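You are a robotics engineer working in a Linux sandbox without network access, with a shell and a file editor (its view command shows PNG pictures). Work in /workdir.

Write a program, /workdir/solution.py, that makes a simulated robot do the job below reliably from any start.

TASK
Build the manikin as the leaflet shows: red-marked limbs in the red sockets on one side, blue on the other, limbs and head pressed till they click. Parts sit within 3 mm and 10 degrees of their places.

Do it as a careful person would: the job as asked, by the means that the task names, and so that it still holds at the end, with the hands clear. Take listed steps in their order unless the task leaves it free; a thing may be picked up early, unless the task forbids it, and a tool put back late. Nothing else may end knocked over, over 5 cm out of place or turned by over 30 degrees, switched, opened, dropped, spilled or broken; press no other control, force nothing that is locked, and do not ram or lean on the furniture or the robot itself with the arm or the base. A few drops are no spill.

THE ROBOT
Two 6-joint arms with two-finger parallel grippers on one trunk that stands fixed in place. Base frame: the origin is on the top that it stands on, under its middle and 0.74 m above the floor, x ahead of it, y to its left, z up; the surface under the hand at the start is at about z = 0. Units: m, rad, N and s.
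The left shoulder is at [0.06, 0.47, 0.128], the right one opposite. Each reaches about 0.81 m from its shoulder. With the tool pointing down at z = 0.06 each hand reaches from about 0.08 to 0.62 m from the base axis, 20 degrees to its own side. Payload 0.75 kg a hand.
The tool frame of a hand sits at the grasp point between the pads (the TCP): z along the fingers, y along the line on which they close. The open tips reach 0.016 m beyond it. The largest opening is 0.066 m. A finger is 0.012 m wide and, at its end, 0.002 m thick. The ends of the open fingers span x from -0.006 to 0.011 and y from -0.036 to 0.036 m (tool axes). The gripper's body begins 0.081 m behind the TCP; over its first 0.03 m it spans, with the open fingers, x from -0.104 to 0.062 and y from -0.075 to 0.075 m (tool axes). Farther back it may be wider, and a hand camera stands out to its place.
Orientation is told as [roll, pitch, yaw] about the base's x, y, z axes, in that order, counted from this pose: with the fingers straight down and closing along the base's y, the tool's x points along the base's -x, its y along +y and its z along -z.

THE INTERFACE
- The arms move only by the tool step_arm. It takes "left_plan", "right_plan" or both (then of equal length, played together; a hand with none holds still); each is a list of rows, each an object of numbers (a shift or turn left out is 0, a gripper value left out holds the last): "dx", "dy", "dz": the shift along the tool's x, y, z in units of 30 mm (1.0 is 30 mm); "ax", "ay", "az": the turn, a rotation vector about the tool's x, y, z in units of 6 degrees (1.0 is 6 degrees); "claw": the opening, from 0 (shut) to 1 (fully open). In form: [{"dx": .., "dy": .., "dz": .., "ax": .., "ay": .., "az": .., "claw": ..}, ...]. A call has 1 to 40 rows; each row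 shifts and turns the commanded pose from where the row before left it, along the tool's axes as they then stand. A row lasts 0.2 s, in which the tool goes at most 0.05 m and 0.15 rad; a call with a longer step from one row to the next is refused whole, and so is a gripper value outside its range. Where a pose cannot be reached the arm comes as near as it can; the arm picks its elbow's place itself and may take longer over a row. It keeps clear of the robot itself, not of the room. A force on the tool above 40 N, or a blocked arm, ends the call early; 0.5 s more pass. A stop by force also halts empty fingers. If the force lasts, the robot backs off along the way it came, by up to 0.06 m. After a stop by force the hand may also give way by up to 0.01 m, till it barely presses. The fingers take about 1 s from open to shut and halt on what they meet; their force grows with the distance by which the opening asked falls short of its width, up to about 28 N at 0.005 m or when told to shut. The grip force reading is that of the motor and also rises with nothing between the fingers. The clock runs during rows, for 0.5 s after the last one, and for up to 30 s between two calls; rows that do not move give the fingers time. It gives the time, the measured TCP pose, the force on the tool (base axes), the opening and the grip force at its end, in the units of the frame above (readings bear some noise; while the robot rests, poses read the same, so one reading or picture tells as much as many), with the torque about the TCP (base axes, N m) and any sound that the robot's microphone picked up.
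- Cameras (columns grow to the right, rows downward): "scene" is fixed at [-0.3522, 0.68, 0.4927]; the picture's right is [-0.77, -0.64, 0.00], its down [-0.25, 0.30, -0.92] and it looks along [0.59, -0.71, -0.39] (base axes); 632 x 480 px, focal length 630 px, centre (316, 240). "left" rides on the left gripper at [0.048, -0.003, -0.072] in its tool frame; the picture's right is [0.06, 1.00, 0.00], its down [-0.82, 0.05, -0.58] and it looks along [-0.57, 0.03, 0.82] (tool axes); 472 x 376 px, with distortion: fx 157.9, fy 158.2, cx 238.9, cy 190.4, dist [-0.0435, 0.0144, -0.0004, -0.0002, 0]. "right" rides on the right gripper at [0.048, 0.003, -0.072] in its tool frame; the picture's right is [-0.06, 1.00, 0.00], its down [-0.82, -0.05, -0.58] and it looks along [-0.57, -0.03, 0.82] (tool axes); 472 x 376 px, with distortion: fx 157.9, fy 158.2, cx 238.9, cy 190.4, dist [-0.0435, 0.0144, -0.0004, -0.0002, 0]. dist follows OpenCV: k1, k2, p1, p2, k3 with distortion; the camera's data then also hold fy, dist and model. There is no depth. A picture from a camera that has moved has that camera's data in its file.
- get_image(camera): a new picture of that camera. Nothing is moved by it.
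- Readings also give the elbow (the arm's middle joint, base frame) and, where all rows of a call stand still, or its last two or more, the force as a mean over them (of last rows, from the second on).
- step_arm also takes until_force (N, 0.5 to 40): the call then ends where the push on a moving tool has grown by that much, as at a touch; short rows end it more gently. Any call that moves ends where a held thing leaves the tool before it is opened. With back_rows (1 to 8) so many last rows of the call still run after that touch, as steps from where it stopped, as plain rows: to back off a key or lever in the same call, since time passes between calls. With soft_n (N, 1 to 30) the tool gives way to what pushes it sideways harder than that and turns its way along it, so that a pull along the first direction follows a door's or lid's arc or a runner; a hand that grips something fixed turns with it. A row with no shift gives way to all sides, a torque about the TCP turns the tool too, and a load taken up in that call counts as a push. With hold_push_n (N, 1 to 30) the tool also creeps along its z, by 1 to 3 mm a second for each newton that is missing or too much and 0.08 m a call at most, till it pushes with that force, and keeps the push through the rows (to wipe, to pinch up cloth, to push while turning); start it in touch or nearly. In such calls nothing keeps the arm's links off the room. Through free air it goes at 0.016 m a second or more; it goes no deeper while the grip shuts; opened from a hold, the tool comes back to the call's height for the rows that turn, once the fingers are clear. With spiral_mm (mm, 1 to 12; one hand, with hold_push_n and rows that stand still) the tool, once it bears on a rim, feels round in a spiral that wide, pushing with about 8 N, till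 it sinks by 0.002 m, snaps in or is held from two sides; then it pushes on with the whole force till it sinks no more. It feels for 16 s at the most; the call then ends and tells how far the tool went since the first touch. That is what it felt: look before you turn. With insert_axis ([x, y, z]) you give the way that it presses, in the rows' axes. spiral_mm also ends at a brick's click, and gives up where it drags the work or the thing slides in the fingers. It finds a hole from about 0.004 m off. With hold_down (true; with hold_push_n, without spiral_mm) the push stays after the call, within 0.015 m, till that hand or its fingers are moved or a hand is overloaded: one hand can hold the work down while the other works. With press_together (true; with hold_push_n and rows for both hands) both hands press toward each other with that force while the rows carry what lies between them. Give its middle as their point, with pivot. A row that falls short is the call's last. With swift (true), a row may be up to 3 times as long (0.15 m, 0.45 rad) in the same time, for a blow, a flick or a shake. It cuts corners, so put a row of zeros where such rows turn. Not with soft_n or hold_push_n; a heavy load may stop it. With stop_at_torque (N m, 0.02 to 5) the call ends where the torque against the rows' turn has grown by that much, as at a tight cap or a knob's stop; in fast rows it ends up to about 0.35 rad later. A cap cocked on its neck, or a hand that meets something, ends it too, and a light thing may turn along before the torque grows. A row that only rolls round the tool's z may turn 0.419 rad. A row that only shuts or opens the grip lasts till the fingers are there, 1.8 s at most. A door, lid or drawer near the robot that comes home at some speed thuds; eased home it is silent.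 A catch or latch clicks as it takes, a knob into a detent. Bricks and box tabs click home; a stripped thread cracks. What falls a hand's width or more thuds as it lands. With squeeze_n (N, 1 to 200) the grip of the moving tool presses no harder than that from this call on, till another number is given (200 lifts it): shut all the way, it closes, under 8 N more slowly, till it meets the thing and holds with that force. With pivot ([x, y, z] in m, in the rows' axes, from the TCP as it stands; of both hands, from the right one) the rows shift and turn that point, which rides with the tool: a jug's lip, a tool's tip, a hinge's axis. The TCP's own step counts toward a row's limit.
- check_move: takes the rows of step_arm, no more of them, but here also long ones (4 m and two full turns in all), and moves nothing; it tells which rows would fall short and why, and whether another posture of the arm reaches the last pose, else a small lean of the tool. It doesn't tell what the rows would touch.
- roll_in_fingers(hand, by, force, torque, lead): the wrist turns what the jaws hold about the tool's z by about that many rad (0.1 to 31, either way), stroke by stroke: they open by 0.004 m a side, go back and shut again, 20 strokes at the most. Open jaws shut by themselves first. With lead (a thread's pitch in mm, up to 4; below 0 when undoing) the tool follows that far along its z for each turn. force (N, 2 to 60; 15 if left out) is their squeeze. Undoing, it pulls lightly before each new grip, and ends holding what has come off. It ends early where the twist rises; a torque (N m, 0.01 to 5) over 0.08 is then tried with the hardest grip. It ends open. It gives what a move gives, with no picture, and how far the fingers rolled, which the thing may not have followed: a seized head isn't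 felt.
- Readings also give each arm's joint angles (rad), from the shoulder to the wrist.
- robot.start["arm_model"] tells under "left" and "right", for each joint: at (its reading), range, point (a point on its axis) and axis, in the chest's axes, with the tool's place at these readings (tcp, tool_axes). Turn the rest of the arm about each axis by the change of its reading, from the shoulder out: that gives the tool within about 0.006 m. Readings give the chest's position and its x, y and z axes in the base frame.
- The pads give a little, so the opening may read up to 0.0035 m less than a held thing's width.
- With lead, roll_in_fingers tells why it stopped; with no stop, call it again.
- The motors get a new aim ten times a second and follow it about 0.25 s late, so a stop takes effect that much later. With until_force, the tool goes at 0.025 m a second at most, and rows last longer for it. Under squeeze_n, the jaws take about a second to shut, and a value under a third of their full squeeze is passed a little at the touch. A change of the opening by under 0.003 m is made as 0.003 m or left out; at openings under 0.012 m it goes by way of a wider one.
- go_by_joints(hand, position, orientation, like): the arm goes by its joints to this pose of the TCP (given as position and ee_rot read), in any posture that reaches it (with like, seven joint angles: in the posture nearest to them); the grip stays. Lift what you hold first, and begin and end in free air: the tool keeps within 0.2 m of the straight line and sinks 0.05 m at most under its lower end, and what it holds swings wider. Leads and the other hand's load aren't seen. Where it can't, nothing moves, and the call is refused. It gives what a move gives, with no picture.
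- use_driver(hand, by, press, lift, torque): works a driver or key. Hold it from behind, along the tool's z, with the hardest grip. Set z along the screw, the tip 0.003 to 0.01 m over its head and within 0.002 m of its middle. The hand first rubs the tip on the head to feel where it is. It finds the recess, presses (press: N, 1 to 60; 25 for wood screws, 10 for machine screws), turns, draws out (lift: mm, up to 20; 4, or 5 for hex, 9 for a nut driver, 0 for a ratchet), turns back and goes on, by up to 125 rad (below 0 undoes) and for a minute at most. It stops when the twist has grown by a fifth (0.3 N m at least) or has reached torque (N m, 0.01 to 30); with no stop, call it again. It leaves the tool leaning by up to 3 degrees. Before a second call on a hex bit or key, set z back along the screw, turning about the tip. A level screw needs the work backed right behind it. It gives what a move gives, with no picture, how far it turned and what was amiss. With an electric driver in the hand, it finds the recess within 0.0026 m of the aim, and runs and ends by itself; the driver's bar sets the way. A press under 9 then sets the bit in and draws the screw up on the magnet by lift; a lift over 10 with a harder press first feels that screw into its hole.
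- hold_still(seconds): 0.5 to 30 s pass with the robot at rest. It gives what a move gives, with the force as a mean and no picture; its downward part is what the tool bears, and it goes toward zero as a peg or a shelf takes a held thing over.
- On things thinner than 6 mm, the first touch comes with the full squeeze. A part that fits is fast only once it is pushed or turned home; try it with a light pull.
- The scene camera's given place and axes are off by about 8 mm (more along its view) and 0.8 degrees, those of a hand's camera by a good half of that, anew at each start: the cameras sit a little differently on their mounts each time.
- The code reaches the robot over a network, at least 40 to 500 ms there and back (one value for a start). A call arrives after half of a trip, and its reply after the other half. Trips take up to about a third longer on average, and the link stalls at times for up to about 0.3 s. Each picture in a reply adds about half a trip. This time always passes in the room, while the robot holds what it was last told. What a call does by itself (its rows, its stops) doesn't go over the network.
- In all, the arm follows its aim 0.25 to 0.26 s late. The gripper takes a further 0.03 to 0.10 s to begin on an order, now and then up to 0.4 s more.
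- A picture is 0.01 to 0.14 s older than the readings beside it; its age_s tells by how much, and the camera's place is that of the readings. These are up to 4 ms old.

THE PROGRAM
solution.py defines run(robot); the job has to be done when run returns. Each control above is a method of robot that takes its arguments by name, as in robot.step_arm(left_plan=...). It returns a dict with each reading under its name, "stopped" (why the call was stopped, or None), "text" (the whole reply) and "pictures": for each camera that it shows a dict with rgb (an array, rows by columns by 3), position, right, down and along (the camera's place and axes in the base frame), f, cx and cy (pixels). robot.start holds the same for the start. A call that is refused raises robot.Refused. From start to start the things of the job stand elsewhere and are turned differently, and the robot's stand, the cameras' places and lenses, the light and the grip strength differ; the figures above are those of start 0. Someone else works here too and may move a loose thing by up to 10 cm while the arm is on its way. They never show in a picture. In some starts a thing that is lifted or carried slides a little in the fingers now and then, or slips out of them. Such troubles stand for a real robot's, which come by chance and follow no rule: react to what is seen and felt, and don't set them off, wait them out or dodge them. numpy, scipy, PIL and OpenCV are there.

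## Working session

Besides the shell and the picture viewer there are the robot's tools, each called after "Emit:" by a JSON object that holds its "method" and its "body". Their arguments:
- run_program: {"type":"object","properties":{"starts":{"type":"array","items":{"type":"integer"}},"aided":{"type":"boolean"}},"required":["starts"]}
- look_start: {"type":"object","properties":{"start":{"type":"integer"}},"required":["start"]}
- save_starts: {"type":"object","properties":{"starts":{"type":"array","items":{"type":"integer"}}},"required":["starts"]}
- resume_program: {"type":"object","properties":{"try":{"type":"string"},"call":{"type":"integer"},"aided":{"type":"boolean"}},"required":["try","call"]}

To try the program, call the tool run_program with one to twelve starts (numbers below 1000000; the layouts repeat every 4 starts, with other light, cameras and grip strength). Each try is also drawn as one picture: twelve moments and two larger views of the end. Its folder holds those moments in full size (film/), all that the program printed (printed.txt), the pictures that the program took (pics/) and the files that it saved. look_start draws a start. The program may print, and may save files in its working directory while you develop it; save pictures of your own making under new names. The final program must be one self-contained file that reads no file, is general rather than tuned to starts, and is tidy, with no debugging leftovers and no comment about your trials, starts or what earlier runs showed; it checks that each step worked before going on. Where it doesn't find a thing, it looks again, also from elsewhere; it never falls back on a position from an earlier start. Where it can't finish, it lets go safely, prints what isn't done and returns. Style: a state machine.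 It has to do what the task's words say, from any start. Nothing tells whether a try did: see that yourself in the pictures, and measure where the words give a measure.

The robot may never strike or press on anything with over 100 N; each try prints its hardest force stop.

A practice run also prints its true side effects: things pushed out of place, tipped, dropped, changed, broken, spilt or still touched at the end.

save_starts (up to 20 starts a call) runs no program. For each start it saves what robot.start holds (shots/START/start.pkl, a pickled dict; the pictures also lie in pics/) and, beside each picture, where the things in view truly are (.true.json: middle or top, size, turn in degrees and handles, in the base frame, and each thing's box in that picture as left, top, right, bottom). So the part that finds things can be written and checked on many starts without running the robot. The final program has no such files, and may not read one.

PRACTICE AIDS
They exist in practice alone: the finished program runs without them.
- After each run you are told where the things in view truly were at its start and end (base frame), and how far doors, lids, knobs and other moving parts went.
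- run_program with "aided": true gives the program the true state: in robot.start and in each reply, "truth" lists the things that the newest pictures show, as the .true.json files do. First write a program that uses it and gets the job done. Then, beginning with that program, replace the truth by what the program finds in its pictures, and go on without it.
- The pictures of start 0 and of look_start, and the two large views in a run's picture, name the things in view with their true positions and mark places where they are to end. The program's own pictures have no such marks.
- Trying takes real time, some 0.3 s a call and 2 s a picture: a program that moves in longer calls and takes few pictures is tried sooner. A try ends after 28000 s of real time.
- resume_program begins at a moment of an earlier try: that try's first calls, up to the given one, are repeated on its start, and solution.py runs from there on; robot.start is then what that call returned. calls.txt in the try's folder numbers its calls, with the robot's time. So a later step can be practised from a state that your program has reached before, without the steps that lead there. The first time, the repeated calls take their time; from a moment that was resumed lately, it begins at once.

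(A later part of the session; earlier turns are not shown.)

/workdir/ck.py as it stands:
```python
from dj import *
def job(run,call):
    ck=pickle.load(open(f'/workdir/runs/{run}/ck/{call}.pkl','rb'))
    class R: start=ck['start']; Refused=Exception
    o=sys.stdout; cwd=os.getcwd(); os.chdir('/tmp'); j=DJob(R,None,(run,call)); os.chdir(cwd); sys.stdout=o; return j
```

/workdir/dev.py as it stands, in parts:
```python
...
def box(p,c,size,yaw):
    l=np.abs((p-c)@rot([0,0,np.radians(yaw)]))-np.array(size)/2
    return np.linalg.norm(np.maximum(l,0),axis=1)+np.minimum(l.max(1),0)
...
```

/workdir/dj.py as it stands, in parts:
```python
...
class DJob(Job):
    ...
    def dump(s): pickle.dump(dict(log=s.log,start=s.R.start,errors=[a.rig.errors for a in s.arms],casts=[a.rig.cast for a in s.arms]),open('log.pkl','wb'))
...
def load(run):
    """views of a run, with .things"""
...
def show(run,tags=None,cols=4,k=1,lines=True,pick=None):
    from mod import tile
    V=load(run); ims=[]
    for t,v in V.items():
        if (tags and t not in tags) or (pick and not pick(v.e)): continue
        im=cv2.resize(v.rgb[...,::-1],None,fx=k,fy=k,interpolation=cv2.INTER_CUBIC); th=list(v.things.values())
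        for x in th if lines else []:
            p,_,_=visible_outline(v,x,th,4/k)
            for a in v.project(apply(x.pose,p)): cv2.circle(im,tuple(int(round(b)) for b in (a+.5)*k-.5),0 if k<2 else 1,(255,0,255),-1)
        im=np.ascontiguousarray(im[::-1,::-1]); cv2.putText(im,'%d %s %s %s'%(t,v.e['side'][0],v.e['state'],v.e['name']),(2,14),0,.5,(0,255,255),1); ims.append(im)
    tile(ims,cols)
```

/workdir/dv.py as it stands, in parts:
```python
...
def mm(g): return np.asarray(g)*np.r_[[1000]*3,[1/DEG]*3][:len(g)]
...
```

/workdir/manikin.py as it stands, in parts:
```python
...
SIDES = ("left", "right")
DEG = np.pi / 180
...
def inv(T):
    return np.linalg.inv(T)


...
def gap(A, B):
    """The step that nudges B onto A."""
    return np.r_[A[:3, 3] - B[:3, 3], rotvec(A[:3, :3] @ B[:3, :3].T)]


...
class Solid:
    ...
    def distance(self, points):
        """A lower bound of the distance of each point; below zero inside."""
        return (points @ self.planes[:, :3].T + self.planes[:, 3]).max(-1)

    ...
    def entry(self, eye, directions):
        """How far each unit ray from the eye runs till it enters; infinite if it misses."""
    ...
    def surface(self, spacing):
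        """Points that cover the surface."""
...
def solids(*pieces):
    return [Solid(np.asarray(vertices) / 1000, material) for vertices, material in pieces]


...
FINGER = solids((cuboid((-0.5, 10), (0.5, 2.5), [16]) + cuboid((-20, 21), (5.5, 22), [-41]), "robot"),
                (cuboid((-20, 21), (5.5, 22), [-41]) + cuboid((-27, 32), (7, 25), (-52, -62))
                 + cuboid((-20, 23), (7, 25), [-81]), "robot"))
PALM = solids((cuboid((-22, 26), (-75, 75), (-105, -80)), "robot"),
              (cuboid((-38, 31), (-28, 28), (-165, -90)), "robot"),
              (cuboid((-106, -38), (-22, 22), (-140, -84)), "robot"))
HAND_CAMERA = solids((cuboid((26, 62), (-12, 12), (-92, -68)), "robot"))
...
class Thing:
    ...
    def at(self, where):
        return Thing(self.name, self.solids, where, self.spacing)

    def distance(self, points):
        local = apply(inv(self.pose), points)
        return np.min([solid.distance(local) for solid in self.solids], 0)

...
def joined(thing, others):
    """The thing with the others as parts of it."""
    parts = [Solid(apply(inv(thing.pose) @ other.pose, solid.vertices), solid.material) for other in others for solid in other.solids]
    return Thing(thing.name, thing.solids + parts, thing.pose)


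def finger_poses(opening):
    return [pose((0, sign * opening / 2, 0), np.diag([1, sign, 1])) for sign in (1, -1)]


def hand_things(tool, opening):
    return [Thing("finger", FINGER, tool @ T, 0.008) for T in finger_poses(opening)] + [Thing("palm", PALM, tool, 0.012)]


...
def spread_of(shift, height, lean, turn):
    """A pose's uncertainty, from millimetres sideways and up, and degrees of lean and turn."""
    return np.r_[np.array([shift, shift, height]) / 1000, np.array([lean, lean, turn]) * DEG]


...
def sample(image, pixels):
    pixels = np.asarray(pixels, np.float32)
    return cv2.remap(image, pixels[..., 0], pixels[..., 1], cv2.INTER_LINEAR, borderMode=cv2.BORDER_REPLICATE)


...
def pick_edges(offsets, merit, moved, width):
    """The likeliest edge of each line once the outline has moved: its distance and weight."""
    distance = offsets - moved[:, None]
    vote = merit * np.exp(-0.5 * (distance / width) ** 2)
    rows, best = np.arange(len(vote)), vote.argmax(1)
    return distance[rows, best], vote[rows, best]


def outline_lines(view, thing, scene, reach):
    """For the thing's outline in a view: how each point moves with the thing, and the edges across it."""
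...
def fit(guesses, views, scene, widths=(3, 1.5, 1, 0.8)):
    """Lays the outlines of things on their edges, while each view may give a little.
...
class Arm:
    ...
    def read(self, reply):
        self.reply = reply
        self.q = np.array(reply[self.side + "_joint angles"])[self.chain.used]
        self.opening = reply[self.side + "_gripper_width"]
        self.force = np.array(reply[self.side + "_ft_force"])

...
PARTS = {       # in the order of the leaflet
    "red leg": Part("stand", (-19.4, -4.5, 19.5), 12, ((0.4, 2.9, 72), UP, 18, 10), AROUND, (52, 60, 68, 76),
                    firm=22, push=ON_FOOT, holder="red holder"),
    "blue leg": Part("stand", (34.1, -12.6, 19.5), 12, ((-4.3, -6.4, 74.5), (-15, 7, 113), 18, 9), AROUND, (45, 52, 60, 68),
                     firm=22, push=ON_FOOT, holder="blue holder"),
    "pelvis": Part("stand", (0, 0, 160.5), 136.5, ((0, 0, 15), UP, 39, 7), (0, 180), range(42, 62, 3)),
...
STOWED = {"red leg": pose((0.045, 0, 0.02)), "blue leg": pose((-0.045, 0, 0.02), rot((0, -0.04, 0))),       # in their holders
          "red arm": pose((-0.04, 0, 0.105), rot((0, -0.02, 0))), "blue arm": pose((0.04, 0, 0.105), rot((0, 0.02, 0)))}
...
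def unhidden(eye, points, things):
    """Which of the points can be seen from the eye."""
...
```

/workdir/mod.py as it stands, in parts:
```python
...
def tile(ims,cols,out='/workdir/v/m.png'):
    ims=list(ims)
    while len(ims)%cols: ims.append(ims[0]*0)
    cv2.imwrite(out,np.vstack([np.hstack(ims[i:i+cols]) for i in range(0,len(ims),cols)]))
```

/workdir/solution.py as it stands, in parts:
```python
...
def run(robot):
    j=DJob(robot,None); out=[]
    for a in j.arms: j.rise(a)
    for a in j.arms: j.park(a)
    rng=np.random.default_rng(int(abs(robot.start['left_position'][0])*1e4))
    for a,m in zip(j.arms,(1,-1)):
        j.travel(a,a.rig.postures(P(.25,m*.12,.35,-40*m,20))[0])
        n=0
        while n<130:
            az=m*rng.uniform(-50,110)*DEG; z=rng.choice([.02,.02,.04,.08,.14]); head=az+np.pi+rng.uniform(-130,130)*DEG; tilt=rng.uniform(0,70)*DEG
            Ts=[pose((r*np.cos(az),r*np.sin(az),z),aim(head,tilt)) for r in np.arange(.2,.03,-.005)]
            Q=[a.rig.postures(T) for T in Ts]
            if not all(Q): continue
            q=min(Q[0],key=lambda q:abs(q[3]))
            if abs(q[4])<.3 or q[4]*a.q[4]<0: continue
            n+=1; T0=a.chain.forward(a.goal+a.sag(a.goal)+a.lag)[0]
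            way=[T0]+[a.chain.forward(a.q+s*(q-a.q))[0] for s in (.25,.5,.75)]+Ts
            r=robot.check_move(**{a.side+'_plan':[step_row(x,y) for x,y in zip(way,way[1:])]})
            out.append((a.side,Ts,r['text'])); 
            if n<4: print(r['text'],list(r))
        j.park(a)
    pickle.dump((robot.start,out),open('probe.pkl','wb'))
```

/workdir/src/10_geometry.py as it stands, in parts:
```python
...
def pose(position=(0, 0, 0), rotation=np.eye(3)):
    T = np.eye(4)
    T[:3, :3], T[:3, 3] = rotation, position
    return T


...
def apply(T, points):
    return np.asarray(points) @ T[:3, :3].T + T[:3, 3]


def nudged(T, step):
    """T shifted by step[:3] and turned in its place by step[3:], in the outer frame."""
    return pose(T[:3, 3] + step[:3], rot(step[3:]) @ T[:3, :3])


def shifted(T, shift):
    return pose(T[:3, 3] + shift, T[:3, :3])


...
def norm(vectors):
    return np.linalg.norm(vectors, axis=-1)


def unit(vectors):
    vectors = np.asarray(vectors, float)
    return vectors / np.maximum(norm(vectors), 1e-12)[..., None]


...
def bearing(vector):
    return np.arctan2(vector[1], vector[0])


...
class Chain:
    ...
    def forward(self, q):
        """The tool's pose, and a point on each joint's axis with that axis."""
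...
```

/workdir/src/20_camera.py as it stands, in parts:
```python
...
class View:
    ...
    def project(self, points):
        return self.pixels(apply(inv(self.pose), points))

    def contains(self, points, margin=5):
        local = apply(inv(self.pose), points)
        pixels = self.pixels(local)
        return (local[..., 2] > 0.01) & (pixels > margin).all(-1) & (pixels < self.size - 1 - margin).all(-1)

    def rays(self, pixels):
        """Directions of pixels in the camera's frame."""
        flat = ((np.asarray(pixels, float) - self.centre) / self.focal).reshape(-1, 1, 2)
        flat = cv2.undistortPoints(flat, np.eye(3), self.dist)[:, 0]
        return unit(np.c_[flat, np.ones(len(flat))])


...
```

```bash
cd /workdir && export OMP_NUM_THREADS=1 && cat > pr.py <<'E'
from dj import *
import re,collections
st,out=pickle.load(open('runs/021_start1/probe.pkl','rb'))
print(collections.Counter(re.sub(r'[\d.]+','N',t.split('(')[-1])[:70] for _,_,t in out))
D=[]
for side,Ts,t in out:
    m=re.search(r"\(row (\d+): the arm would meet the robot's body; short by ([\d.]+)",t)
    if not m or int(m[1])<7: continue
    T=Ts[int(m[1])-6]; D.append(T)   # last good row
D=np.array(D); pickle.dump(D,open('probe.pkl','wb')); print(len(D))
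def rad(T,S,P=pose()):
    p=np.vstack([apply(T@P,s.surface(.004)) for s in S]); r=norm(p[:,:2]); i=r.argmin(); return r[i],p[i,2]
rows=[]
for T in D:
    f=min(rad(T,FINGER,F) for F in finger_poses(.066)); b=rad(T,PALM[:1]); w=rad(T,PALM[1:2]); c=rad(T,PALM[2:]); h=rad(T,HAND_CAMERA)
    rows.append([bearing(T[:3,3])/DEG,norm(T[:2,3])*1e3,T[2,3]*1e3,*[1e3*x for y in(f,b,w,c,h) for x in y]])
R=np.array(rows); k=np.argmin(R[:,3::2],1); m=R[:,3::2].min(1)
for i in np.argsort(-m)[:25]: print(k[i],R[i].round())
print(np.percentile(m,[5,25,50,75,95]))
for z in (20,40,80,140): print(z,np.percentile(R[R[:,2].round()==z,1],[0,5,25,50]).round())
E
python pr.py
```

```text
Counter({"row N: the arm would meet the robot's body; short by N m and N rad; no": 241, 'every row is in reach': 19})
238
0 [-101.  110.   20.   66.   44.   81.   77.  110.   96.   95.  153.  129.   30.]
0 [-77. 105.  20.  65.  38.  81.  91. 102. 109.  80. 155. 134.  48.]
0 [-63. 105.  20.  65.  31.  88.  80. 112.  99.  91. 154. 133.  32.]
0 [-95. 105.  20.  64.  37.  84.  84. 107. 103.  86. 155. 132.  38.]
0 [-33. 100.  20.  63.  31.  80.  96.  95. 114.  69. 152. 133.  57.]
0 [ 45. 100.  20.  63.  19.  88.  91. 103. 110.  75. 155. 135.  48.]
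0 [  5.  85.  40.  62.  30. 124. 107. 123. 126.  77. 175. 147.  62.]
0 [-110.   90.   40.   62.   32.  131.  101.  133.  120.   95.  174.  151.   53.]
0 [-40.  85.  40.  62.  34. 139.  94. 142. 113. 108. 172. 151.  46.]
0 [-80. 100.  40.  62.  33. 101.  98. 119. 117.  94. 173. 138.  50.]
0 [-56. 115.  20.  62.  76.  62.  92.  97. 111.  93. 163. 126.  50.]
0 [ 35. 115.  20.  62.  68.  65.  77. 102.  96.  94. 153. 121.  29.]
0 [-50. 105.  20.  62.  45.  77.  82. 104. 101.  86. 155. 127.  36.]
0 [-21.  95.  40.  61.  32. 117. 103. 124. 122.  89. 175. 146.  56.]
0 [ 29. 100.  20.  61.  34.  79.  92.  98. 110.  75. 154. 130.  49.]
0 [ 68. 105.  20.  60.  76.  69.  92.  95. 111.  81. 154. 127.  50.]
0 [ 84.  95.  20.  60.   8.  87.  94.  97. 113.  64. 153. 134.  54.]
0 [-59. 115.  40.  59.  90.  60.  99.  98. 118.  93. 174. 118.  52.]
0 [ 31. 100.  40.  59.  68.  72. 115.  92. 133.  72. 173. 128.  75.]
0 [-13.  95.  20.  59.   9.  94.  91. 104. 109.  71. 155. 136.  47.]
0 [ 38.  85.  40.  59.  30. 117. 109. 116. 127.  70. 175. 143.  64.]
0 [-87. 100.  40.  59.  53.  87.  89. 112. 107.  96. 169. 124.  40.]
0 [-33. 105.  20.  58.  79.  65. 102.  83. 118.  71. 157. 130.  71.]
0 [-84. 100.  40.  57.  96.  69. 113.  91. 132.  75. 174. 125.  72.]
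0 [ 88. 105.  20.  57.  79.  63. 101.  84. 117.  74. 136. 128.  69.]
[ 1.24 17.95 33.78 44.01 61.61]
20 [ 55.  67.  95. 105.]
40 [ 65.  77.  90. 100.]
80 [50. 54. 75. 82.]
140 [45. 45. 60. 65.]
```

```bash
cd /workdir && export OMP_NUM_THREADS=1 && python - <<'E'
from ck import *
for run,c in (('020_start1',240),('020_start9',293)):
    j=job(run,c); a=j.arm; T=a.chain.forward(a.q)[0]
    print([round(1e3*min(norm(np.vstack([apply(T@F,s.surface(.004)) for s in FINGER])[:,:2]).min() for F in finger_poses(w))) for w in (a.opening,.066)], mm(gap(a.tool,T)))
E
cat > cw.py <<'E'
from dj import *
def inside(v,step=3):
    """material and colour of pixels well inside solids"""
    ys,xs=np.mgrid[0:376:step,0:472:step]; px=np.c_[xs.ravel(),ys.ravel()]; rays=v.rays(px)@v.pose[:3,:3].T
    depth=np.full(len(px),np.inf); mat=np.full(len(px),'',object)
    for t in list(v.things.values())+hand_things(v.tool,v.opening)+v.other_arm:
        o=apply(inv(t.pose),v.pose[:3,3]); d=rays@t.pose[:3,:3]
        for s in t.solids:
            if s.distance(o)<0: continue
            r=s.entry(o,d); k=r<depth; depth[k]=r[k]; mat[k]=s.material
    mat=mat.reshape(ys.shape); out={}
    img=cv2.GaussianBlur(v.rgb.astype(np.float32),(0,0),.6)[::step,::step]
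    for m in ('wood','holder','base','metal','paper'):
        k=cv2.erode((mat==m).astype(np.uint8),np.ones((3,3),np.uint8))>0; out[m]=img[k]
    return out
if __name__=='__main__':
  R={}
  for s in (1,2,3,7,9,12):
    V=load(f'020_start{s}')
    for t,v in V.items():
        if v.e['state'] in('reach','align','check') and t<640 and (t%2==0):
            for m,c in inside(v).items(): R.setdefault((s,v.e['side'],m),[]).append(c)
    for side in SIDES: R[s,side,'cast']=[next(v for v in V.values() if v.e['side']==side).rig.cast[None]]
  pickle.dump({k:np.vstack(c) for k,c in R.items()},open('cw.pkl','wb'))
E
time python cw.py; python - <<'E'
import pickle,numpy as np
R=pickle.load(open('/workdir/cw.pkl','rb')); edges=[0,40,70,110,150,190,215,230,242,256]
print(edges)
for m in('wood','holder','base'):
  print(m)
  for s in (1,2,3,7,9,12):
    for side in('left','right'):
        c=R[s,side,m]; k=R[s,side,'cast'][0]; L=np.log(c+10); a=L[:,0]-L[:,1]-k[0]; b=L[:,1]-L[:,2]-k[1]; I=c[:,0]; 
        if m!='wood' and s not in(3,12): continue
        print('%2d%s %3.0f,%3.0f|'%(s,side[0],*(100*k)),' '.join('%3.0f,%3.0f(%2.0f)'%(100*np.median(a[q]),100*np.median(b[q]),100*q.mean()) if q.sum()>30 else ' '*11 for q in [(I>=lo)&(I<hi) for lo,hi in zip(edges,edges[1:])]))
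E
```

```text
[55, 49] [4.37 1.3  5.18 1.01 2.45 2.33]
[53, 48] [4.09 1.87 4.63 1.13 2.26 2.43]
[0, 40, 70, 110, 150, 190, 215, 230, 242, 256]
wood
 1l   3,  6|              16, 24( 2)  17, 29(21)  16, 29(48)  16, 28(22)  12, 24( 3)  11, 21( 1)                        
 1r  13, 12|              18, 26( 6)  18, 28(44)  17, 28(26)  16, 27(19)                                                
 2l  -3, -2|                          17, 30(28)  16, 28(42)  12, 25(23)  10, 21( 4)   8, 17( 2)                        
 2r   0, -1|   9, 14( 2)  15, 25( 6)  16, 30(40)  15, 28(32)  12, 25(17)   8, 18( 3)                                    
 3l  -0,  2|   4, 16( 2)  15, 26(14)  17, 29(27)  16, 30(19)  14, 26( 9)  12, 24( 5)  11, 22( 4)  10, 20( 3)   0,  7(19)
 3r  -2,  1|              18, 28( 3)  16, 30(42)  16, 28(11)  13, 24(10)   8, 13(17)   7, 12( 5)   7, 12(10)   6, 10( 3)
 7l   3,  1|   0,  2( 6)  18, 24(14)  17, 29(50)  15, 26(19)  14, 24(10)                                                
 7r   5,  3|  11, 11( 5)  17, 23(20)  17, 29(48)  16, 29(20)  14, 25( 4)  11, 20( 2)                                    
 9l  -5, -3|              14, 25( 6)  17, 28(40)  16, 29(33)  15, 25(15)  12, 22( 3)                           6,  8( 1)
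 9r  -7, -6|              17, 26( 5)  17, 29(29)  16, 27(35)  15, 26(21)  12, 22( 4)                           8, 10( 3)
12l   1,  1|               8, 27( 3)  14, 30(14)  15, 29(29)  14, 28(29)  12, 25( 6)   9, 21( 3)   8, 19( 4)  -0,  9(12)
12r  -6, -2|   1,  5( 0)  14, 26( 2)  15, 30(14)  15, 29(28)  12, 25(23)   8, 19(17)   5, 12( 7)   6, 13( 3)   5,  9( 6)
holder
 3l  -0,  2|              23, 26(23)  22, 32(46)  25, 31(13)  19, 26( 4)  18, 27( 9)  15, 20( 4)                        
 3r  -2,  1|              30, 32(23)  29, 34(71)                                                                        
12l   1,  1|  -3, 10( 3)   8, 20(12)  24, 31(27)  22, 35(28)  23, 31(11)  17, 29( 4)  10, 16( 2)   5,  7( 1)   1,  5(13)
12r  -6, -2|  15, 17( 1)  25, 29(13)  24, 30(18)  23, 31(23)  20, 32(19)  18, 31(12)  12, 25( 1)  10, 20(10)   5,  2( 2)
base
 3l  -0,  2|  11,  1(18)  24, 16(76)  24, 18( 7)                                                                        
 3r  -2,  1|                                                                                                            
12l   1,  1|  17, 11( 2)  20, 17(23)  25, 22(41)  18, 16(25)   7,  7( 6)   4,  5( 2)   2,  3( 1)   2,  3( 0)            
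12r  -6, -2|              25, 22( 5)  26, 24(87)  24, 24( 6)   9,  8( 1)   4,  5( 1)                                    
real	0m11.461s
user	0m10.057s
sys	0m0.654s
```

```bash
cd /workdir && export OMP_NUM_THREADS=1 && cat > fs.py <<'E'
# sets of views for testing fit scores
from dj import *
import re
def cases(run):
    V=load(run); out=[]
    for l in open(f'runs/{run}/out.txt'):
        m=re.match(r'   fit ([a-z ]+) ([\d,]+) ([\d.]+)/(\d+)',l)
        if m and all(int(t) in V for t in m[2].split(',')): out.append((m[1],[V[int(t)] for t in m[2].split(',')]))
    return out
def guess(name,views):
    th=views[-1].things; t=th[name]; skip=[name]
    if name=='stand':
        built=[n for n in PARTS if norm((th[n].pose-t.pose)[:2,3])<.05 and n!=views[-1].e['name'] and list(PARTS).index(n)<list(PARTS).index(views[-1].e['name'])]
        t=joined(t,[th[n] for n in built]); skip+=built
    return t,[x for n,x in th.items() if n not in skip]
def test(runs,every=3):
    rng=np.random.default_rng(0); R=[]
    for run in runs:
        for i,(name,views) in enumerate(cases(run)):
            if i%every or (run.endswith('7') and int(views[0].tag)>250 and name=='stand'): continue
            t,scene=guess(name,views); sp=spread_of(2,1,1,2); res=[]
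            for d in (.0015,.012,.03):
                a=rng.uniform(0,7); T=nudged(t.pose,np.r_[d*np.cos(a),d*np.sin(a),0,0,0,rng.normal()*d*8])
                f=fit([(t.at(T),sp,t.middle)],views,scene)[0]; res+=[f.score,1e3*norm(apply(f.pose,t.middle)-apply(t.pose,t.middle))]
            R.append((run[9:],name,views[-1].tag,len(views),f.count,*res))
    return R
def report(R):
    A=np.array([r[5:] for r in R]); pos=A[:,0]; neg=np.r_[A[A[:,3]>5,2],A[A[:,5]>5,4]]
    print('pos',np.percentile(pos,[0,2,10,50,90]).round(2),'neg',np.percentile(neg,[50,90,98,100]).round(2),'n',len(pos),len(neg),'auc %.4f'%(pos[:,None]>neg).mean(),'err',np.percentile(A[:,1],[50,90,98]).round(2),'caught12 %.2f'%(A[:,3]<2).mean())
    print(' low',[(*r[:4],round(r[5],2)) for r in sorted(R,key=lambda r:r[5])[:5]])
    print(' high',[(*r[:4],round(x[0],2),round(x[1])) for x,r in sorted([(x,r) for r in R for x in(r[7:9],r[9:11]) if x[1]>5],key=lambda e:-e[0][0])[:5]])
if __name__=='__main__':
    from multiprocessing import Pool
    t=time.time()
    with Pool(2) as p: R=sum(p.map(test,[['020_start3','020_start1','020_start9'],['020_start12','020_start2','020_start7']]),[])
    report(R); print('%.0fs'%(time.time()-t))
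E
sed -i 's/every=3/every=5/' fs.py; python fs.py
```

```text
pos [0.   0.13 0.2  0.34 0.45] neg [0.08 0.19 0.24 0.29] n 90 154 auc 0.9675 err [0.54 1.38 1.9 ] caught12 0.12
 low [('12', 'stand', '497', 2, 0.0), ('12', 'blue arm', '558', 1, np.float64(0.12)), ('3', 'red arm', '665', 3, np.float64(0.14)), ('3', 'red arm', '566', 2, np.float64(0.15)), ('3', 'chest', '619', 2, np.float64(0.16))]
 high [('12', 'stand', '332', 2, np.float64(0.29), 8), ('7', 'red leg', '81', 1, np.float64(0.25), 5), ('9', 'pelvis', '266', 2, np.float64(0.24), 6), ('1', 'pelvis', '181', 1, np.float64(0.24), 29), ('2', 'stand', '248', 2, np.float64(0.24), 7)]
18s
```

```bash
cd /workdir && export OMP_NUM_THREADS=1 && cat > fs2.py <<'E'
from fs import *
import fs
O=dict(comp=0,ori=0,out=.7,nrm=0,k=.08,half=1,reach=0)
def likeness(view, material):
    if material not in view.maps:
        rgb=cv2.GaussianBlur(view.rgb.astype(np.float32), (0, 0), 0.6); logs = np.log(rgb + 10)
        a, b = logs[..., 0] - logs[..., 1] - view.rig.cast[0], logs[..., 1] - logs[..., 2] - view.rig.cast[1]
        if material in COLOURS:
            a0, b0, sa, sb = COLOURS[material]
            if O['comp']:
                s=np.clip(np.minimum((O['comp']-rgb[...,0])/200,rgb[...,0]/60),.3,1); a0,b0=a0*s,b0*s; sa,sb=sa*(.3+.7*s),sb*(.3+.7*s)
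            like = np.exp(-0.25 * (((a - a0) / sa) ** 2 + ((b - b0) / sb) ** 2) ** 2)
        else:
            like = {"red": 2.5 * (a - b - 0.1), "blue": -2.0 * (a + b) + 0.4, "hole": 0.9 * (4.9 - logs[..., 0])}[material]
        view.maps[material] = np.clip(like, 0, 1).astype(np.float32)
    return view.maps[material]
def find_edges(view, points, normals, materials, reach):
    reach=max(reach,O['reach'])
    pixels = view.project(points)
    local = view.project(points + 1e-4 * np.cross(normals, unit(points - view.pose[:3, 3]))) - pixels
    along = unit(local)
    across = along[:, ::-1] * (1, -1)
    across *= np.sign(((view.project(points + 1e-4 * normals) - pixels) * across).sum(1))[:, None]
    steps = np.arange(-reach - 2, reach + 2.1, 0.5)
    line = pixels[:, None] + steps[:, None] * across[:, None]
    h=O['half']; S=[sample(view.colour, line + k * along[:, None]) for k in (-h, 0, h)]
    colour = sum(S) / 3
    slope = norm(colour[:, 2:] - colour[:, :-2]) / (colour[:, 1:-1, 0] + 25)
    side = (norm(S[2]-S[0])/(2*h)/(colour[..., 0] + 25))[:,4:-4]
    like = np.empty(line.shape[:2], np.float32)
    for material in set(materials):
        like[materials == material] = sample(likeness(view, material), line[materials == material])
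    before, here, after = slope[:, 2:-4], slope[:, 3:-3], slope[:, 4:-2]
    inside, outside = np.maximum(like[:, :-8], like[:, 2:-6]), like[:, 8:]
    merit = ((here >= before) & (here > after)) * here / (here + O['k']) * np.clip(inside - O['out'] * outside, 0, 1)
    if O['ori']: merit=merit/(1+(O['ori']*side/(here+1e-6))**2)
    if O['nrm']: merit=merit/(merit.max(1,keepdims=True)+O['nrm'])*(.5+O['nrm'])
    offsets = steps[4:-4] + 0.25 * np.clip((after - before) / np.maximum(2 * here - before - after, 1e-6), -1, 1)
    return pixels, across, offsets, merit
M.likeness=likeness; M.find_edges=find_edges
def one(o):
    O.update(dict(comp=0,ori=0,out=.7,nrm=0,k=.08,half=1,reach=0)); O.update(o)
    return test(['020_start3','020_start1','020_start9','020_start12','020_start2','020_start7'],4)
if __name__=='__main__':
    from multiprocessing import Pool
    opts=eval(sys.argv[1])
    with Pool(2) as p:
        for o,R in zip(opts,p.imap(one,opts)): print(o); report([r for r in R if r[4]>20])
E
sed -i "s/round(r\[5\],2)/float('%.2f'%r[5])/; s/round(x\[0\],2)/float('%.2f'%x[0])/; s/x\[1\]>5/x[1]>9/; s/A\[:,3\]>5/A[:,3]>9/; s/A\[:,5\]>5/A[:,5]>9/; s/\[:5\]\])/[:3]])/" fs.py; time python fs2.py "[{},dict(comp=330),dict(comp=330,ori=3),dict(comp=330,ori=3,half=1.5),dict(comp=330,ori=3,nrm=.1,reach=6),dict(comp=330,ori=3,k=.04),dict(comp=330,ori=3,out=.5),dict(comp=330,ori=5,nrm=.2,reach=6,half=1.5)]"
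```

```text
{}
pos [0.   0.14 0.21 0.31 0.46] neg [0.07 0.13 0.19 0.21] n 110 162 auc 0.9864 err [0.5  1.24 1.87] caught12 0.07
 low [('3', 'stand', '535', 2, 0.0), ('12', 'blue arm', '7927', 2, 0.11), ('3', 'neck', '439', 2, 0.14)]
 high [('3', 'stand', '117', 2, 0.21, 10), ('7', 'red leg', '81', 1, 0.2, 9), ('12', 'stand', '219', 2, 0.19, 11)]
{'comp': 330}
pos [0.   0.15 0.23 0.32 0.46] neg [0.07 0.13 0.19 0.21] n 110 160 auc 0.9869 err [0.59 1.3  1.72] caught12 0.05
 low [('3', 'stand', '535', 2, 0.0), ('12', 'blue arm', '7927', 2, 0.1), ('3', 'chest', '647', 2, 0.14)]
 high [('3', 'stand', '117', 2, 0.21, 10), ('3', 'stand', '138', 2, 0.2, 11), ('12', 'stand', '219', 2, 0.19, 11)]
{'comp': 330, 'ori': 3}
pos [0.   0.1  0.16 0.26 0.37] neg [0.03 0.09 0.14 0.17] n 110 170 auc 0.9852 err [0.56 1.27 1.59] caught12 0.04
 low [('3', 'stand', '535', 2, 0.0), ('12', 'blue arm', '7927', 2, 0.05), ('12', 'neck', '399', 2, 0.1)]
 high [('3', 'stand', '117', 2, 0.17, 10), ('12', 'stand', '219', 2, 0.17, 11), ('12', 'stand', '324', 3, 0.15, 10)]
{'comp': 330, 'ori': 3, 'half': 1.5}
pos [0.   0.11 0.16 0.26 0.37] neg [0.03 0.09 0.14 0.17] n 110 167 auc 0.9824 err [0.55 1.27 1.59] caught12 0.05
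 low [('3', 'stand', '535', 2, 0.0), ('12', 'blue arm', '7927', 2, 0.03), ('12', 'neck', '399', 2, 0.11)]
 high [('3', 'stand', '117', 2, 0.17, 10), ('12', 'stand', '219', 2, 0.17, 11), ('12', 'stand', '324', 3, 0.15, 10)]
{'comp': 330, 'ori': 3, 'nrm': 0.1, 'reach': 6}
pos [0.   0.16 0.22 0.32 0.38] neg [0.07 0.13 0.17 0.24] n 110 161 auc 0.9878 err [0.57 1.31 1.6 ] caught12 0.06
 low [('3', 'stand', '535', 2, 0.0), ('12', 'blue arm', '7927', 2, 0.1), ('12', 'neck', '399', 2, 0.16)]
 high [('12', 'stand', '219', 2, 0.24, 11), ('3', 'stand', '117', 2, 0.2, 10), ('3', 'red arm', '560', 3, 0.19, 10)]
{'comp': 330, 'ori': 3, 'k': 0.04}
pos [0.   0.12 0.19 0.3  0.43] neg [0.04 0.11 0.16 0.21] n 110 168 auc 0.9847 err [0.56 1.3  2.34] caught12 0.04
 low [('3', 'stand', '535', 2, 0.0), ('12', 'blue arm', '7927', 2, 0.06), ('12', 'neck', '399', 2, 0.11)]
 high [('12', 'stand', '219', 2, 0.21, 11), ('3', 'stand', '117', 2, 0.2, 10), ('12', 'stand', '324', 3, 0.18, 10)]
{'comp': 330, 'ori': 3, 'out': 0.5}
pos [0.   0.11 0.2  0.29 0.38] neg [0.04 0.11 0.16 0.21] n 110 168 auc 0.9856 err [0.54 1.3  1.53] caught12 0.03
 low [('3', 'stand', '535', 2, 0.0), ('12', 'blue arm', '7927', 2, 0.06), ('12', 'neck', '399', 2, 0.11)]
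 high [('12', 'stand', '219', 2, 0.21, 10), ('3', 'stand', '117', 2, 0.18, 10), ('3', 'red arm', '560', 3, 0.17, 10)]
{'comp': 330, 'ori': 5, 'nrm': 0.2, 'reach': 6, 'half': 1.5}
pos [0.   0.12 0.18 0.27 0.34] neg [0.04 0.1  0.14 0.21] n 110 161 auc 0.9871 err [0.55 1.3  1.85] caught12 0.05
 low [('3', 'stand', '535', 2, 0.0), ('12', 'blue arm', '7927', 2, 0.06), ('12', 'neck', '399', 2, 0.11)]
 high [('12', 'stand', '219', 2, 0.21, 11), ('3', 'stand', '117', 2, 0.17, 10), ('3', 'red arm', '560', 3, 0.15, 10)]
real	2m38.660s
user	5m7.948s
sys	0m2.666s
```

```bash
cd /workdir && export OMP_NUM_THREADS=1 && cat > vo.py <<'E'
from fs import *
from mod import tile
def votes(v,names,k=2,th=None):
    th=th or v.things; im=cv2.resize(v.rgb[...,::-1],None,fx=k,fy=k,interpolation=cv2.INTER_CUBIC); box=[]
    for n in names:
        L=M.outline_lines(v,th[n],list(th.values()),3)
        if not L: continue
        d,w=M.pick_edges(L[2],L[3],np.zeros(len(L[0])),1.); px=v.project(L[0]); box.append(px)
        for a,x in zip(px,w): cv2.circle(im,tuple(int(round(b)) for b in (a+.5)*k-.5),1,(0,int(min(255,x*800)),int(max(0,255-x*800))),-1)
    c=np.vstack(box).mean(0)*k if box else np.array([236,188])*k; x,y=int(np.clip(c[0]-230,0,472*k-460)),int(np.clip(c[1]-230,0,376*k-460))
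    im=np.ascontiguousarray(im[y:y+460,x:x+460][::-1,::-1]); cv2.putText(im,'%s %s %s'%(v.tag,v.e['side'][0],v.e['state']),(2,14),0,.5,(0,255,255),1); return im
E
python - <<'E'
from vo import *
import fs2; fs2.O.update(comp=330)
A=load('020_start3'); B=load('020_start12')
tile([votes(A[534],['head','neck','chest']),votes(A[535],['head','chest','stand']),votes(B[7926],['blue arm','chest']),votes(B[7927],['blue arm','chest']),
 votes(A[646],['red arm','chest']),votes(A[647],['red arm','chest']),votes(B[7796],['blue arm','chest']),votes(B[7795],['blue arm','chest'])],4)
E
```

```text
(no output)
```

View /workdir/v/m.png

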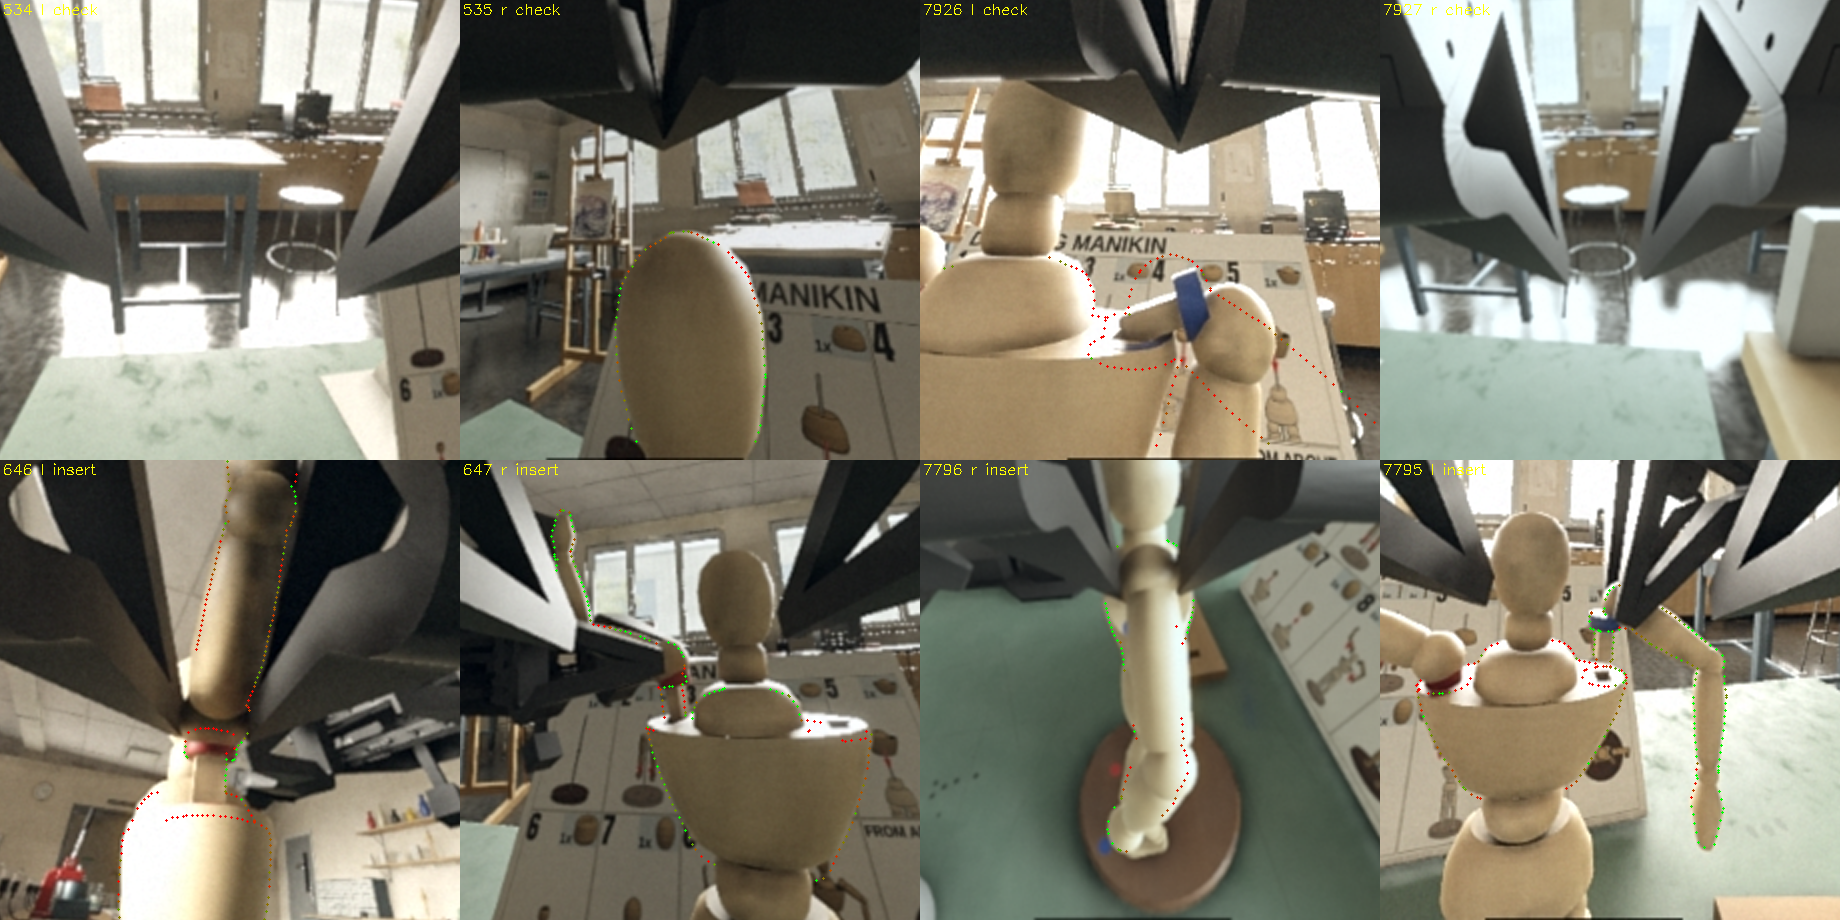

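```bash
cd /workdir && export OMP_NUM_THREADS=1 && python - <<'E'
from vo import *
def rect(v,name,c,half,k=14):
    g=np.arange(-half,half,1/k); X,Y=np.meshgrid(g,-g); P=np.dstack([X+c[0],Y+c[1],X*0+c[2]])/1000
    im=cv2.remap(v.rgb[...,::-1].copy(),v.project(apply(v.things[name].pose,P)).astype(np.float32),None,cv2.INTER_CUBIC)
    for a in range(-10,11,2):
        for b in range(-10,11,2): cv2.circle(im,(int((a+half)*k),int((half-b)*k)),1+(a==0==b),(0,255,255),-1)
    cv2.putText(im,'%s %s'%(v.tag,c),(2,14),0,.5,(0,255,0),1); return im
ims=[]
for run in('020_start3','020_start12','020_start2'):
    V=load(run); v=[v for v in V.values() if v.e['state']=='reach' and v.e['name']=='chest'][-1]
    ims+=[rect(v,'chest',(s*33.1,0,43),13) for s in(-1,1)]
V=load('020_start12')
for t in (7795,7788,7783,523): ims.append(rect(V[t],'chest',(33.1 if t>600 else -33.1,0,43),13))
tile(ims,5)
E
```

```text
(no output)
```

View /workdir/v/m.png

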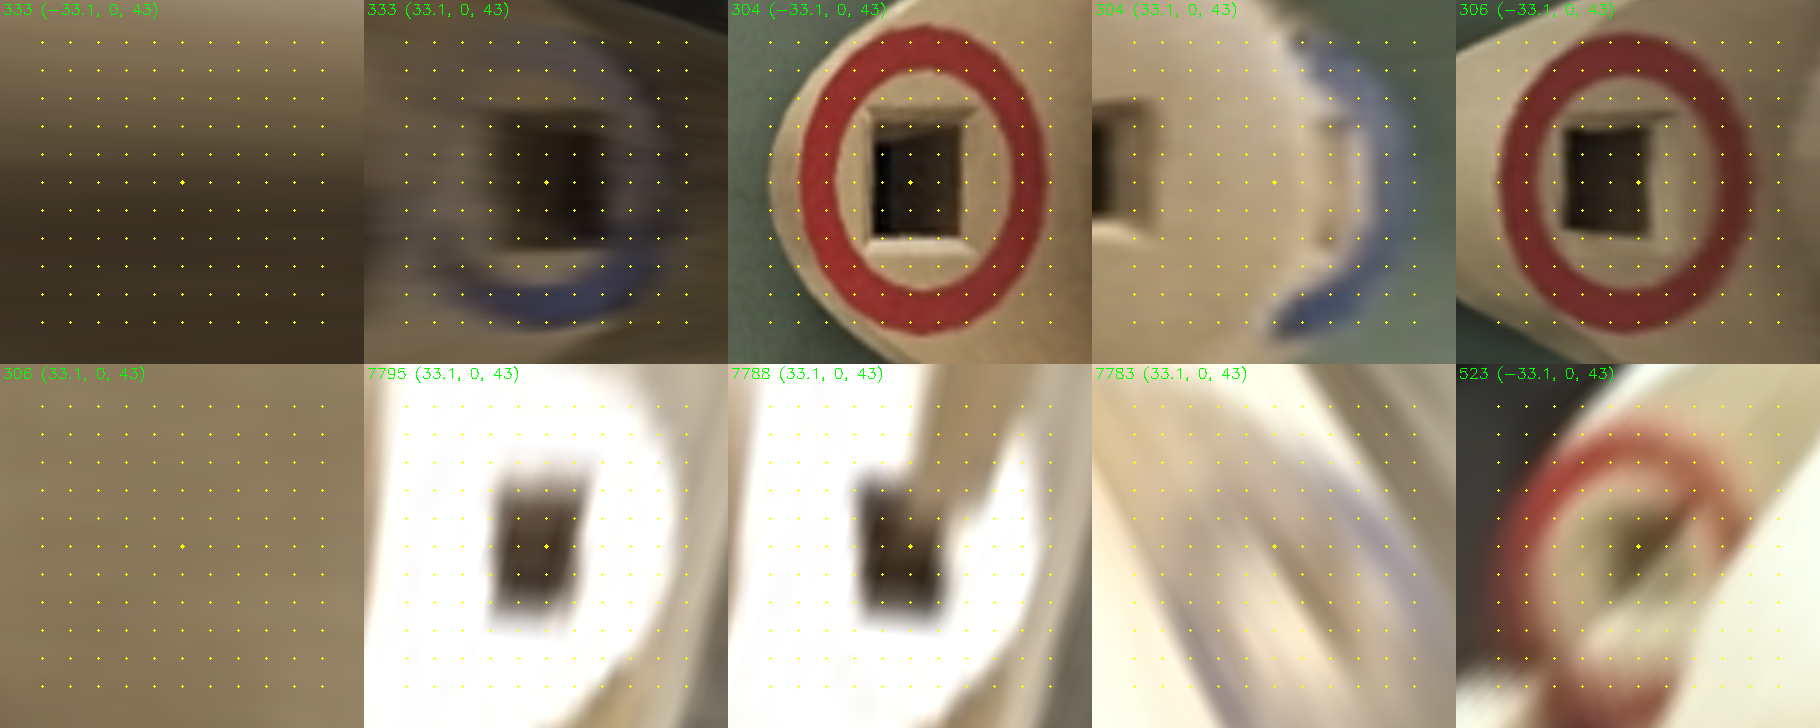

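```bash
cd /workdir && export OMP_NUM_THREADS=1
cat > gs.py <<'E'
from dj import *
def tableness(view):
    if 'table' not in view.maps:
        logs=np.log(cv2.GaussianBlur(view.rgb.astype(np.float32),(0,0),.6)+10)
        a,b=logs[...,0]-logs[...,1]-view.rig.cast[0],logs[...,1]-logs[...,2]-view.rig.cast[1]
        view.maps['table']=((a<TH[0])&(b>TH[1])&(logs[...,1]>TH[2])).astype(np.float32)
    return view.maps['table']
TH=(-.04,.04,3.9)
def bare(thing,views,scene):
    c=np.vstack([s.vertices for s in thing.solids]); lo,hi=c.min(0),c.max(0)
    P=np.random.default_rng(0).uniform(lo,np.minimum(hi,(1,1,.02)),(600,3)); P=apply(thing.pose,P); P=P[thing.distance(P)<-.003][:150]
    out=[]
    for v in views:
        eye=v.pose[:3,3]; Q=P[v.contains(P)]; Q=Q[unhidden(eye,Q,[t for t in scene if t is not thing]+hand_things(v.tool,v.opening)+v.other_arm)]
        if len(Q)>20 and norm(eye-thing.pose[:3,3])<.7: out.append((sample(tableness(v),v.project(Q)[None]).mean(),len(Q),norm(eye-thing.pose[:3,3])))
    return out
def run1(run):
    V=load(run); rng=np.random.default_rng(0); R=[]
    for t,v in list(V.items())[24::3]:
        if t>640 or (run.endswith('7') and t>250): continue
        for n,th in v.things.items():
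            if n in STOWED or th.pose[2,3]>.003 or (n=='blue holder' and run.endswith('12') and t>138) or (n=='red holder' and run.endswith('3') and t>544): continue
            sc=list(v.things.values()); r=bare(th,[v],sc)
            if not r: continue
            x=[]
            for d in(.012,.03,.06):
                a=rng.uniform(0,7); t2=th.at(shifted(th.pose,d*np.array([np.cos(a),np.sin(a),0]))); y=bare(t2,[v],[s for s in sc if s is not th]); x.append(y[0][0] if y else np.nan)
            R.append((run[9:],t,n,*r[0],*x))
    return R
if __name__=='__main__':
    from multiprocessing import Pool
    with Pool(2) as p: R=sum(p.map(run1,[f'020_start{s}' for s in(3,12,1,9,2,7)]),[])
    for n in sorted({r[2] for r in R}):
        A=np.array([r[3:] for r in R if r[2]==n]); print('%-12s'%n,len(A),'still',np.percentile(A[:,0],[50,90,98,100]).round(2),'moved>.12:',[round(np.nanmean(A[:,k]>.12),2) for k in(3,4,5)])
    print([(*r[:3],float('%.2f'%r[3]),r[4],float('%.2f'%r[5])) for r in sorted(R,key=lambda r:-r[3])[:14]])
E
time python gs.py
```

```text
blue holder  50 still [0. 0. 0. 0.] moved>.12: [np.float64(0.0), np.float64(0.32), np.float64(0.66)]
chest        24 still [0. 0. 0. 0.] moved>.12: [np.float64(0.29), np.float64(0.83), np.float64(0.62)]
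head         29 still [0. 0. 0. 0.] moved>.12: [np.float64(0.34), np.float64(0.72), np.float64(0.76)]
leaflet      91 still [0. 0. 0. 0.] moved>.12: [np.float64(0.0), np.float64(0.0), np.float64(0.04)]
neck         20 still [0. 0. 0. 0.] moved>.12: [np.float64(0.65), np.float64(0.8), np.float64(0.6)]
pelvis       24 still [0. 0. 0. 0.] moved>.12: [np.float64(0.17), np.float64(0.75), np.float64(0.75)]
red holder   48 still [0. 0. 0. 0.] moved>.12: [np.float64(0.0), np.float64(0.4), np.float64(0.67)]
stand        68 still [0. 0. 0. 0.] moved>.12: [np.float64(0.0), np.float64(0.26), np.float64(0.65)]
waist        20 still [0. 0. 0. 0.] moved>.12: [np.float64(0.3), np.float64(0.85), np.float64(0.85)]
[('7', 103, 'head', 0.0, 150, 0.48), ('3', 81, 'red holder', 0.0, 76, 0.21), ('3', 81, 'chest', 0.0, 143, 0.33), ('3', 91, 'red holder', 0.0, 27, 0.18), ('3', 91, 'chest', 0.0, 143, 0.3), ('3', 103, 'stand', 0.0, 142, 0.13), ('3', 103, 'leaflet', 0.0, 108, 0.33), ('3', 103, 'red holder', 0.0, 21, 0.17), ('3', 103, 'blue holder', 0.0, 113, 0.31), ('3', 116, 'stand', 0.0, 136, 0.13), ('3', 116, 'leaflet', 0.0, 105, 0.33), ('3', 116, 'blue holder', 0.0, 114, 0.31), ('3', 132, 'leaflet', 0.0, 63, 0.29), ('3', 132, 'red holder', 0.0, 85, 0.28)]
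real	0m7.557s
user	0m11.504s
sys	0m1.577s
```

```bash
cd /workdir && export OMP_NUM_THREADS=1 && python - <<'E'
t=open('gs.py').read()
t=t.replace("""    c=np.vstack([s.vertices for s in thing.solids]); lo,hi=c.min(0),c.max(0)
    P=np.random.default_rng(0).uniform(lo,np.minimum(hi,(1,1,.02)),(600,3)); P=apply(thing.pose,P); P=P[thing.distance(P)<-.003][:150]
""","""    s=thing.solids[0]; P=s.surface(.004); P=P[P[:,2]<.025]; P=P[::max(1,len(P)//300)]
    h=P@s.planes[:,:3].T+s.planes[:,3]; P=apply(thing.pose,P-INSET*unit((h>-.001)@s.planes[:,:3]))
""").replace("TH=(","INSET=float(sys.argv[1]);TH=(").replace("round(np.nanmean(A[:,k]>.12),2)","float('%.2f'%np.mean(A[np.isfinite(A[:,k]),k]>.04))").replace("[:14]","[:6]")
open('gs.py','w').write(t)
E
python gs.py .003;python gs.py .005
```

```text
blue holder  56 still [0.   0.   0.01 0.01] moved>.12: [0.48, 0.69, 0.8]
chest        29 still [0.   0.   0.01 0.01] moved>.12: [0.55, 0.73, 0.88]
head         30 still [0.   0.   0.01 0.03] moved>.12: [0.66, 0.83, 0.95]
leaflet      101 still [0.   0.   0.01 0.02] moved>.12: [0.15, 0.3, 0.25]
neck         20 still [0. 0. 0. 0.] moved>.12: [0.75, 0.94, 1.0]
pelvis       24 still [0. 0. 0. 0.] moved>.12: [0.71, 0.91, 1.0]
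red holder   62 still [0. 0. 0. 0.] moved>.12: [0.51, 0.78, 0.93]
stand        78 still [0.   0.   0.   0.03] moved>.12: [0.58, 0.87, 0.9]
waist        21 still [0. 0. 0. 0.] moved>.12: [0.8, 0.95, 0.95]
[('12', 573, 'stand', 0.03, 128, 0.64), ('3', 213, 'head', 0.03, 229, 0.34), ('2', 304, 'leaflet', 0.02, 39, 0.48), ('2', 201, 'chest', 0.01, 93, 0.3), ('12', 601, 'leaflet', 0.01, 253, 0.62), ('3', 542, 'blue holder', 0.01, 217, 0.53)]
blue holder  56 still [0. 0. 0. 0.] moved>.12: [0.32, 0.71, 0.8]
chest        28 still [0. 0. 0. 0.] moved>.12: [0.59, 0.72, 0.91]
head         30 still [0. 0. 0. 0.] moved>.12: [0.55, 0.79, 0.95]
leaflet      101 still [0.   0.   0.   0.01] moved>.12: [0.07, 0.27, 0.28]
neck         20 still [0. 0. 0. 0.] moved>.12: [0.65, 0.89, 0.93]
pelvis       24 still [0. 0. 0. 0.] moved>.12: [0.58, 0.78, 0.95]
red holder   63 still [0. 0. 0. 0.] moved>.12: [0.38, 0.74, 0.91]
stand        76 still [0.   0.   0.   0.01] moved>.12: [0.32, 0.84, 0.89]
waist        21 still [0. 0. 0. 0.] moved>.12: [0.53, 0.89, 0.89]
[('12', 601, 'leaflet', 0.01, 252, 0.62), ('12', 573, 'stand', 0.01, 131, 0.64), ('1', 243, 'leaflet', 0.0, 291, 0.7), ('2', 201, 'chest', 0.0, 75, 0.3), ('3', 213, 'head', 0.0, 229, 0.34), ('3', 542, 'blue holder', 0.0, 219, 0.53)]
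```

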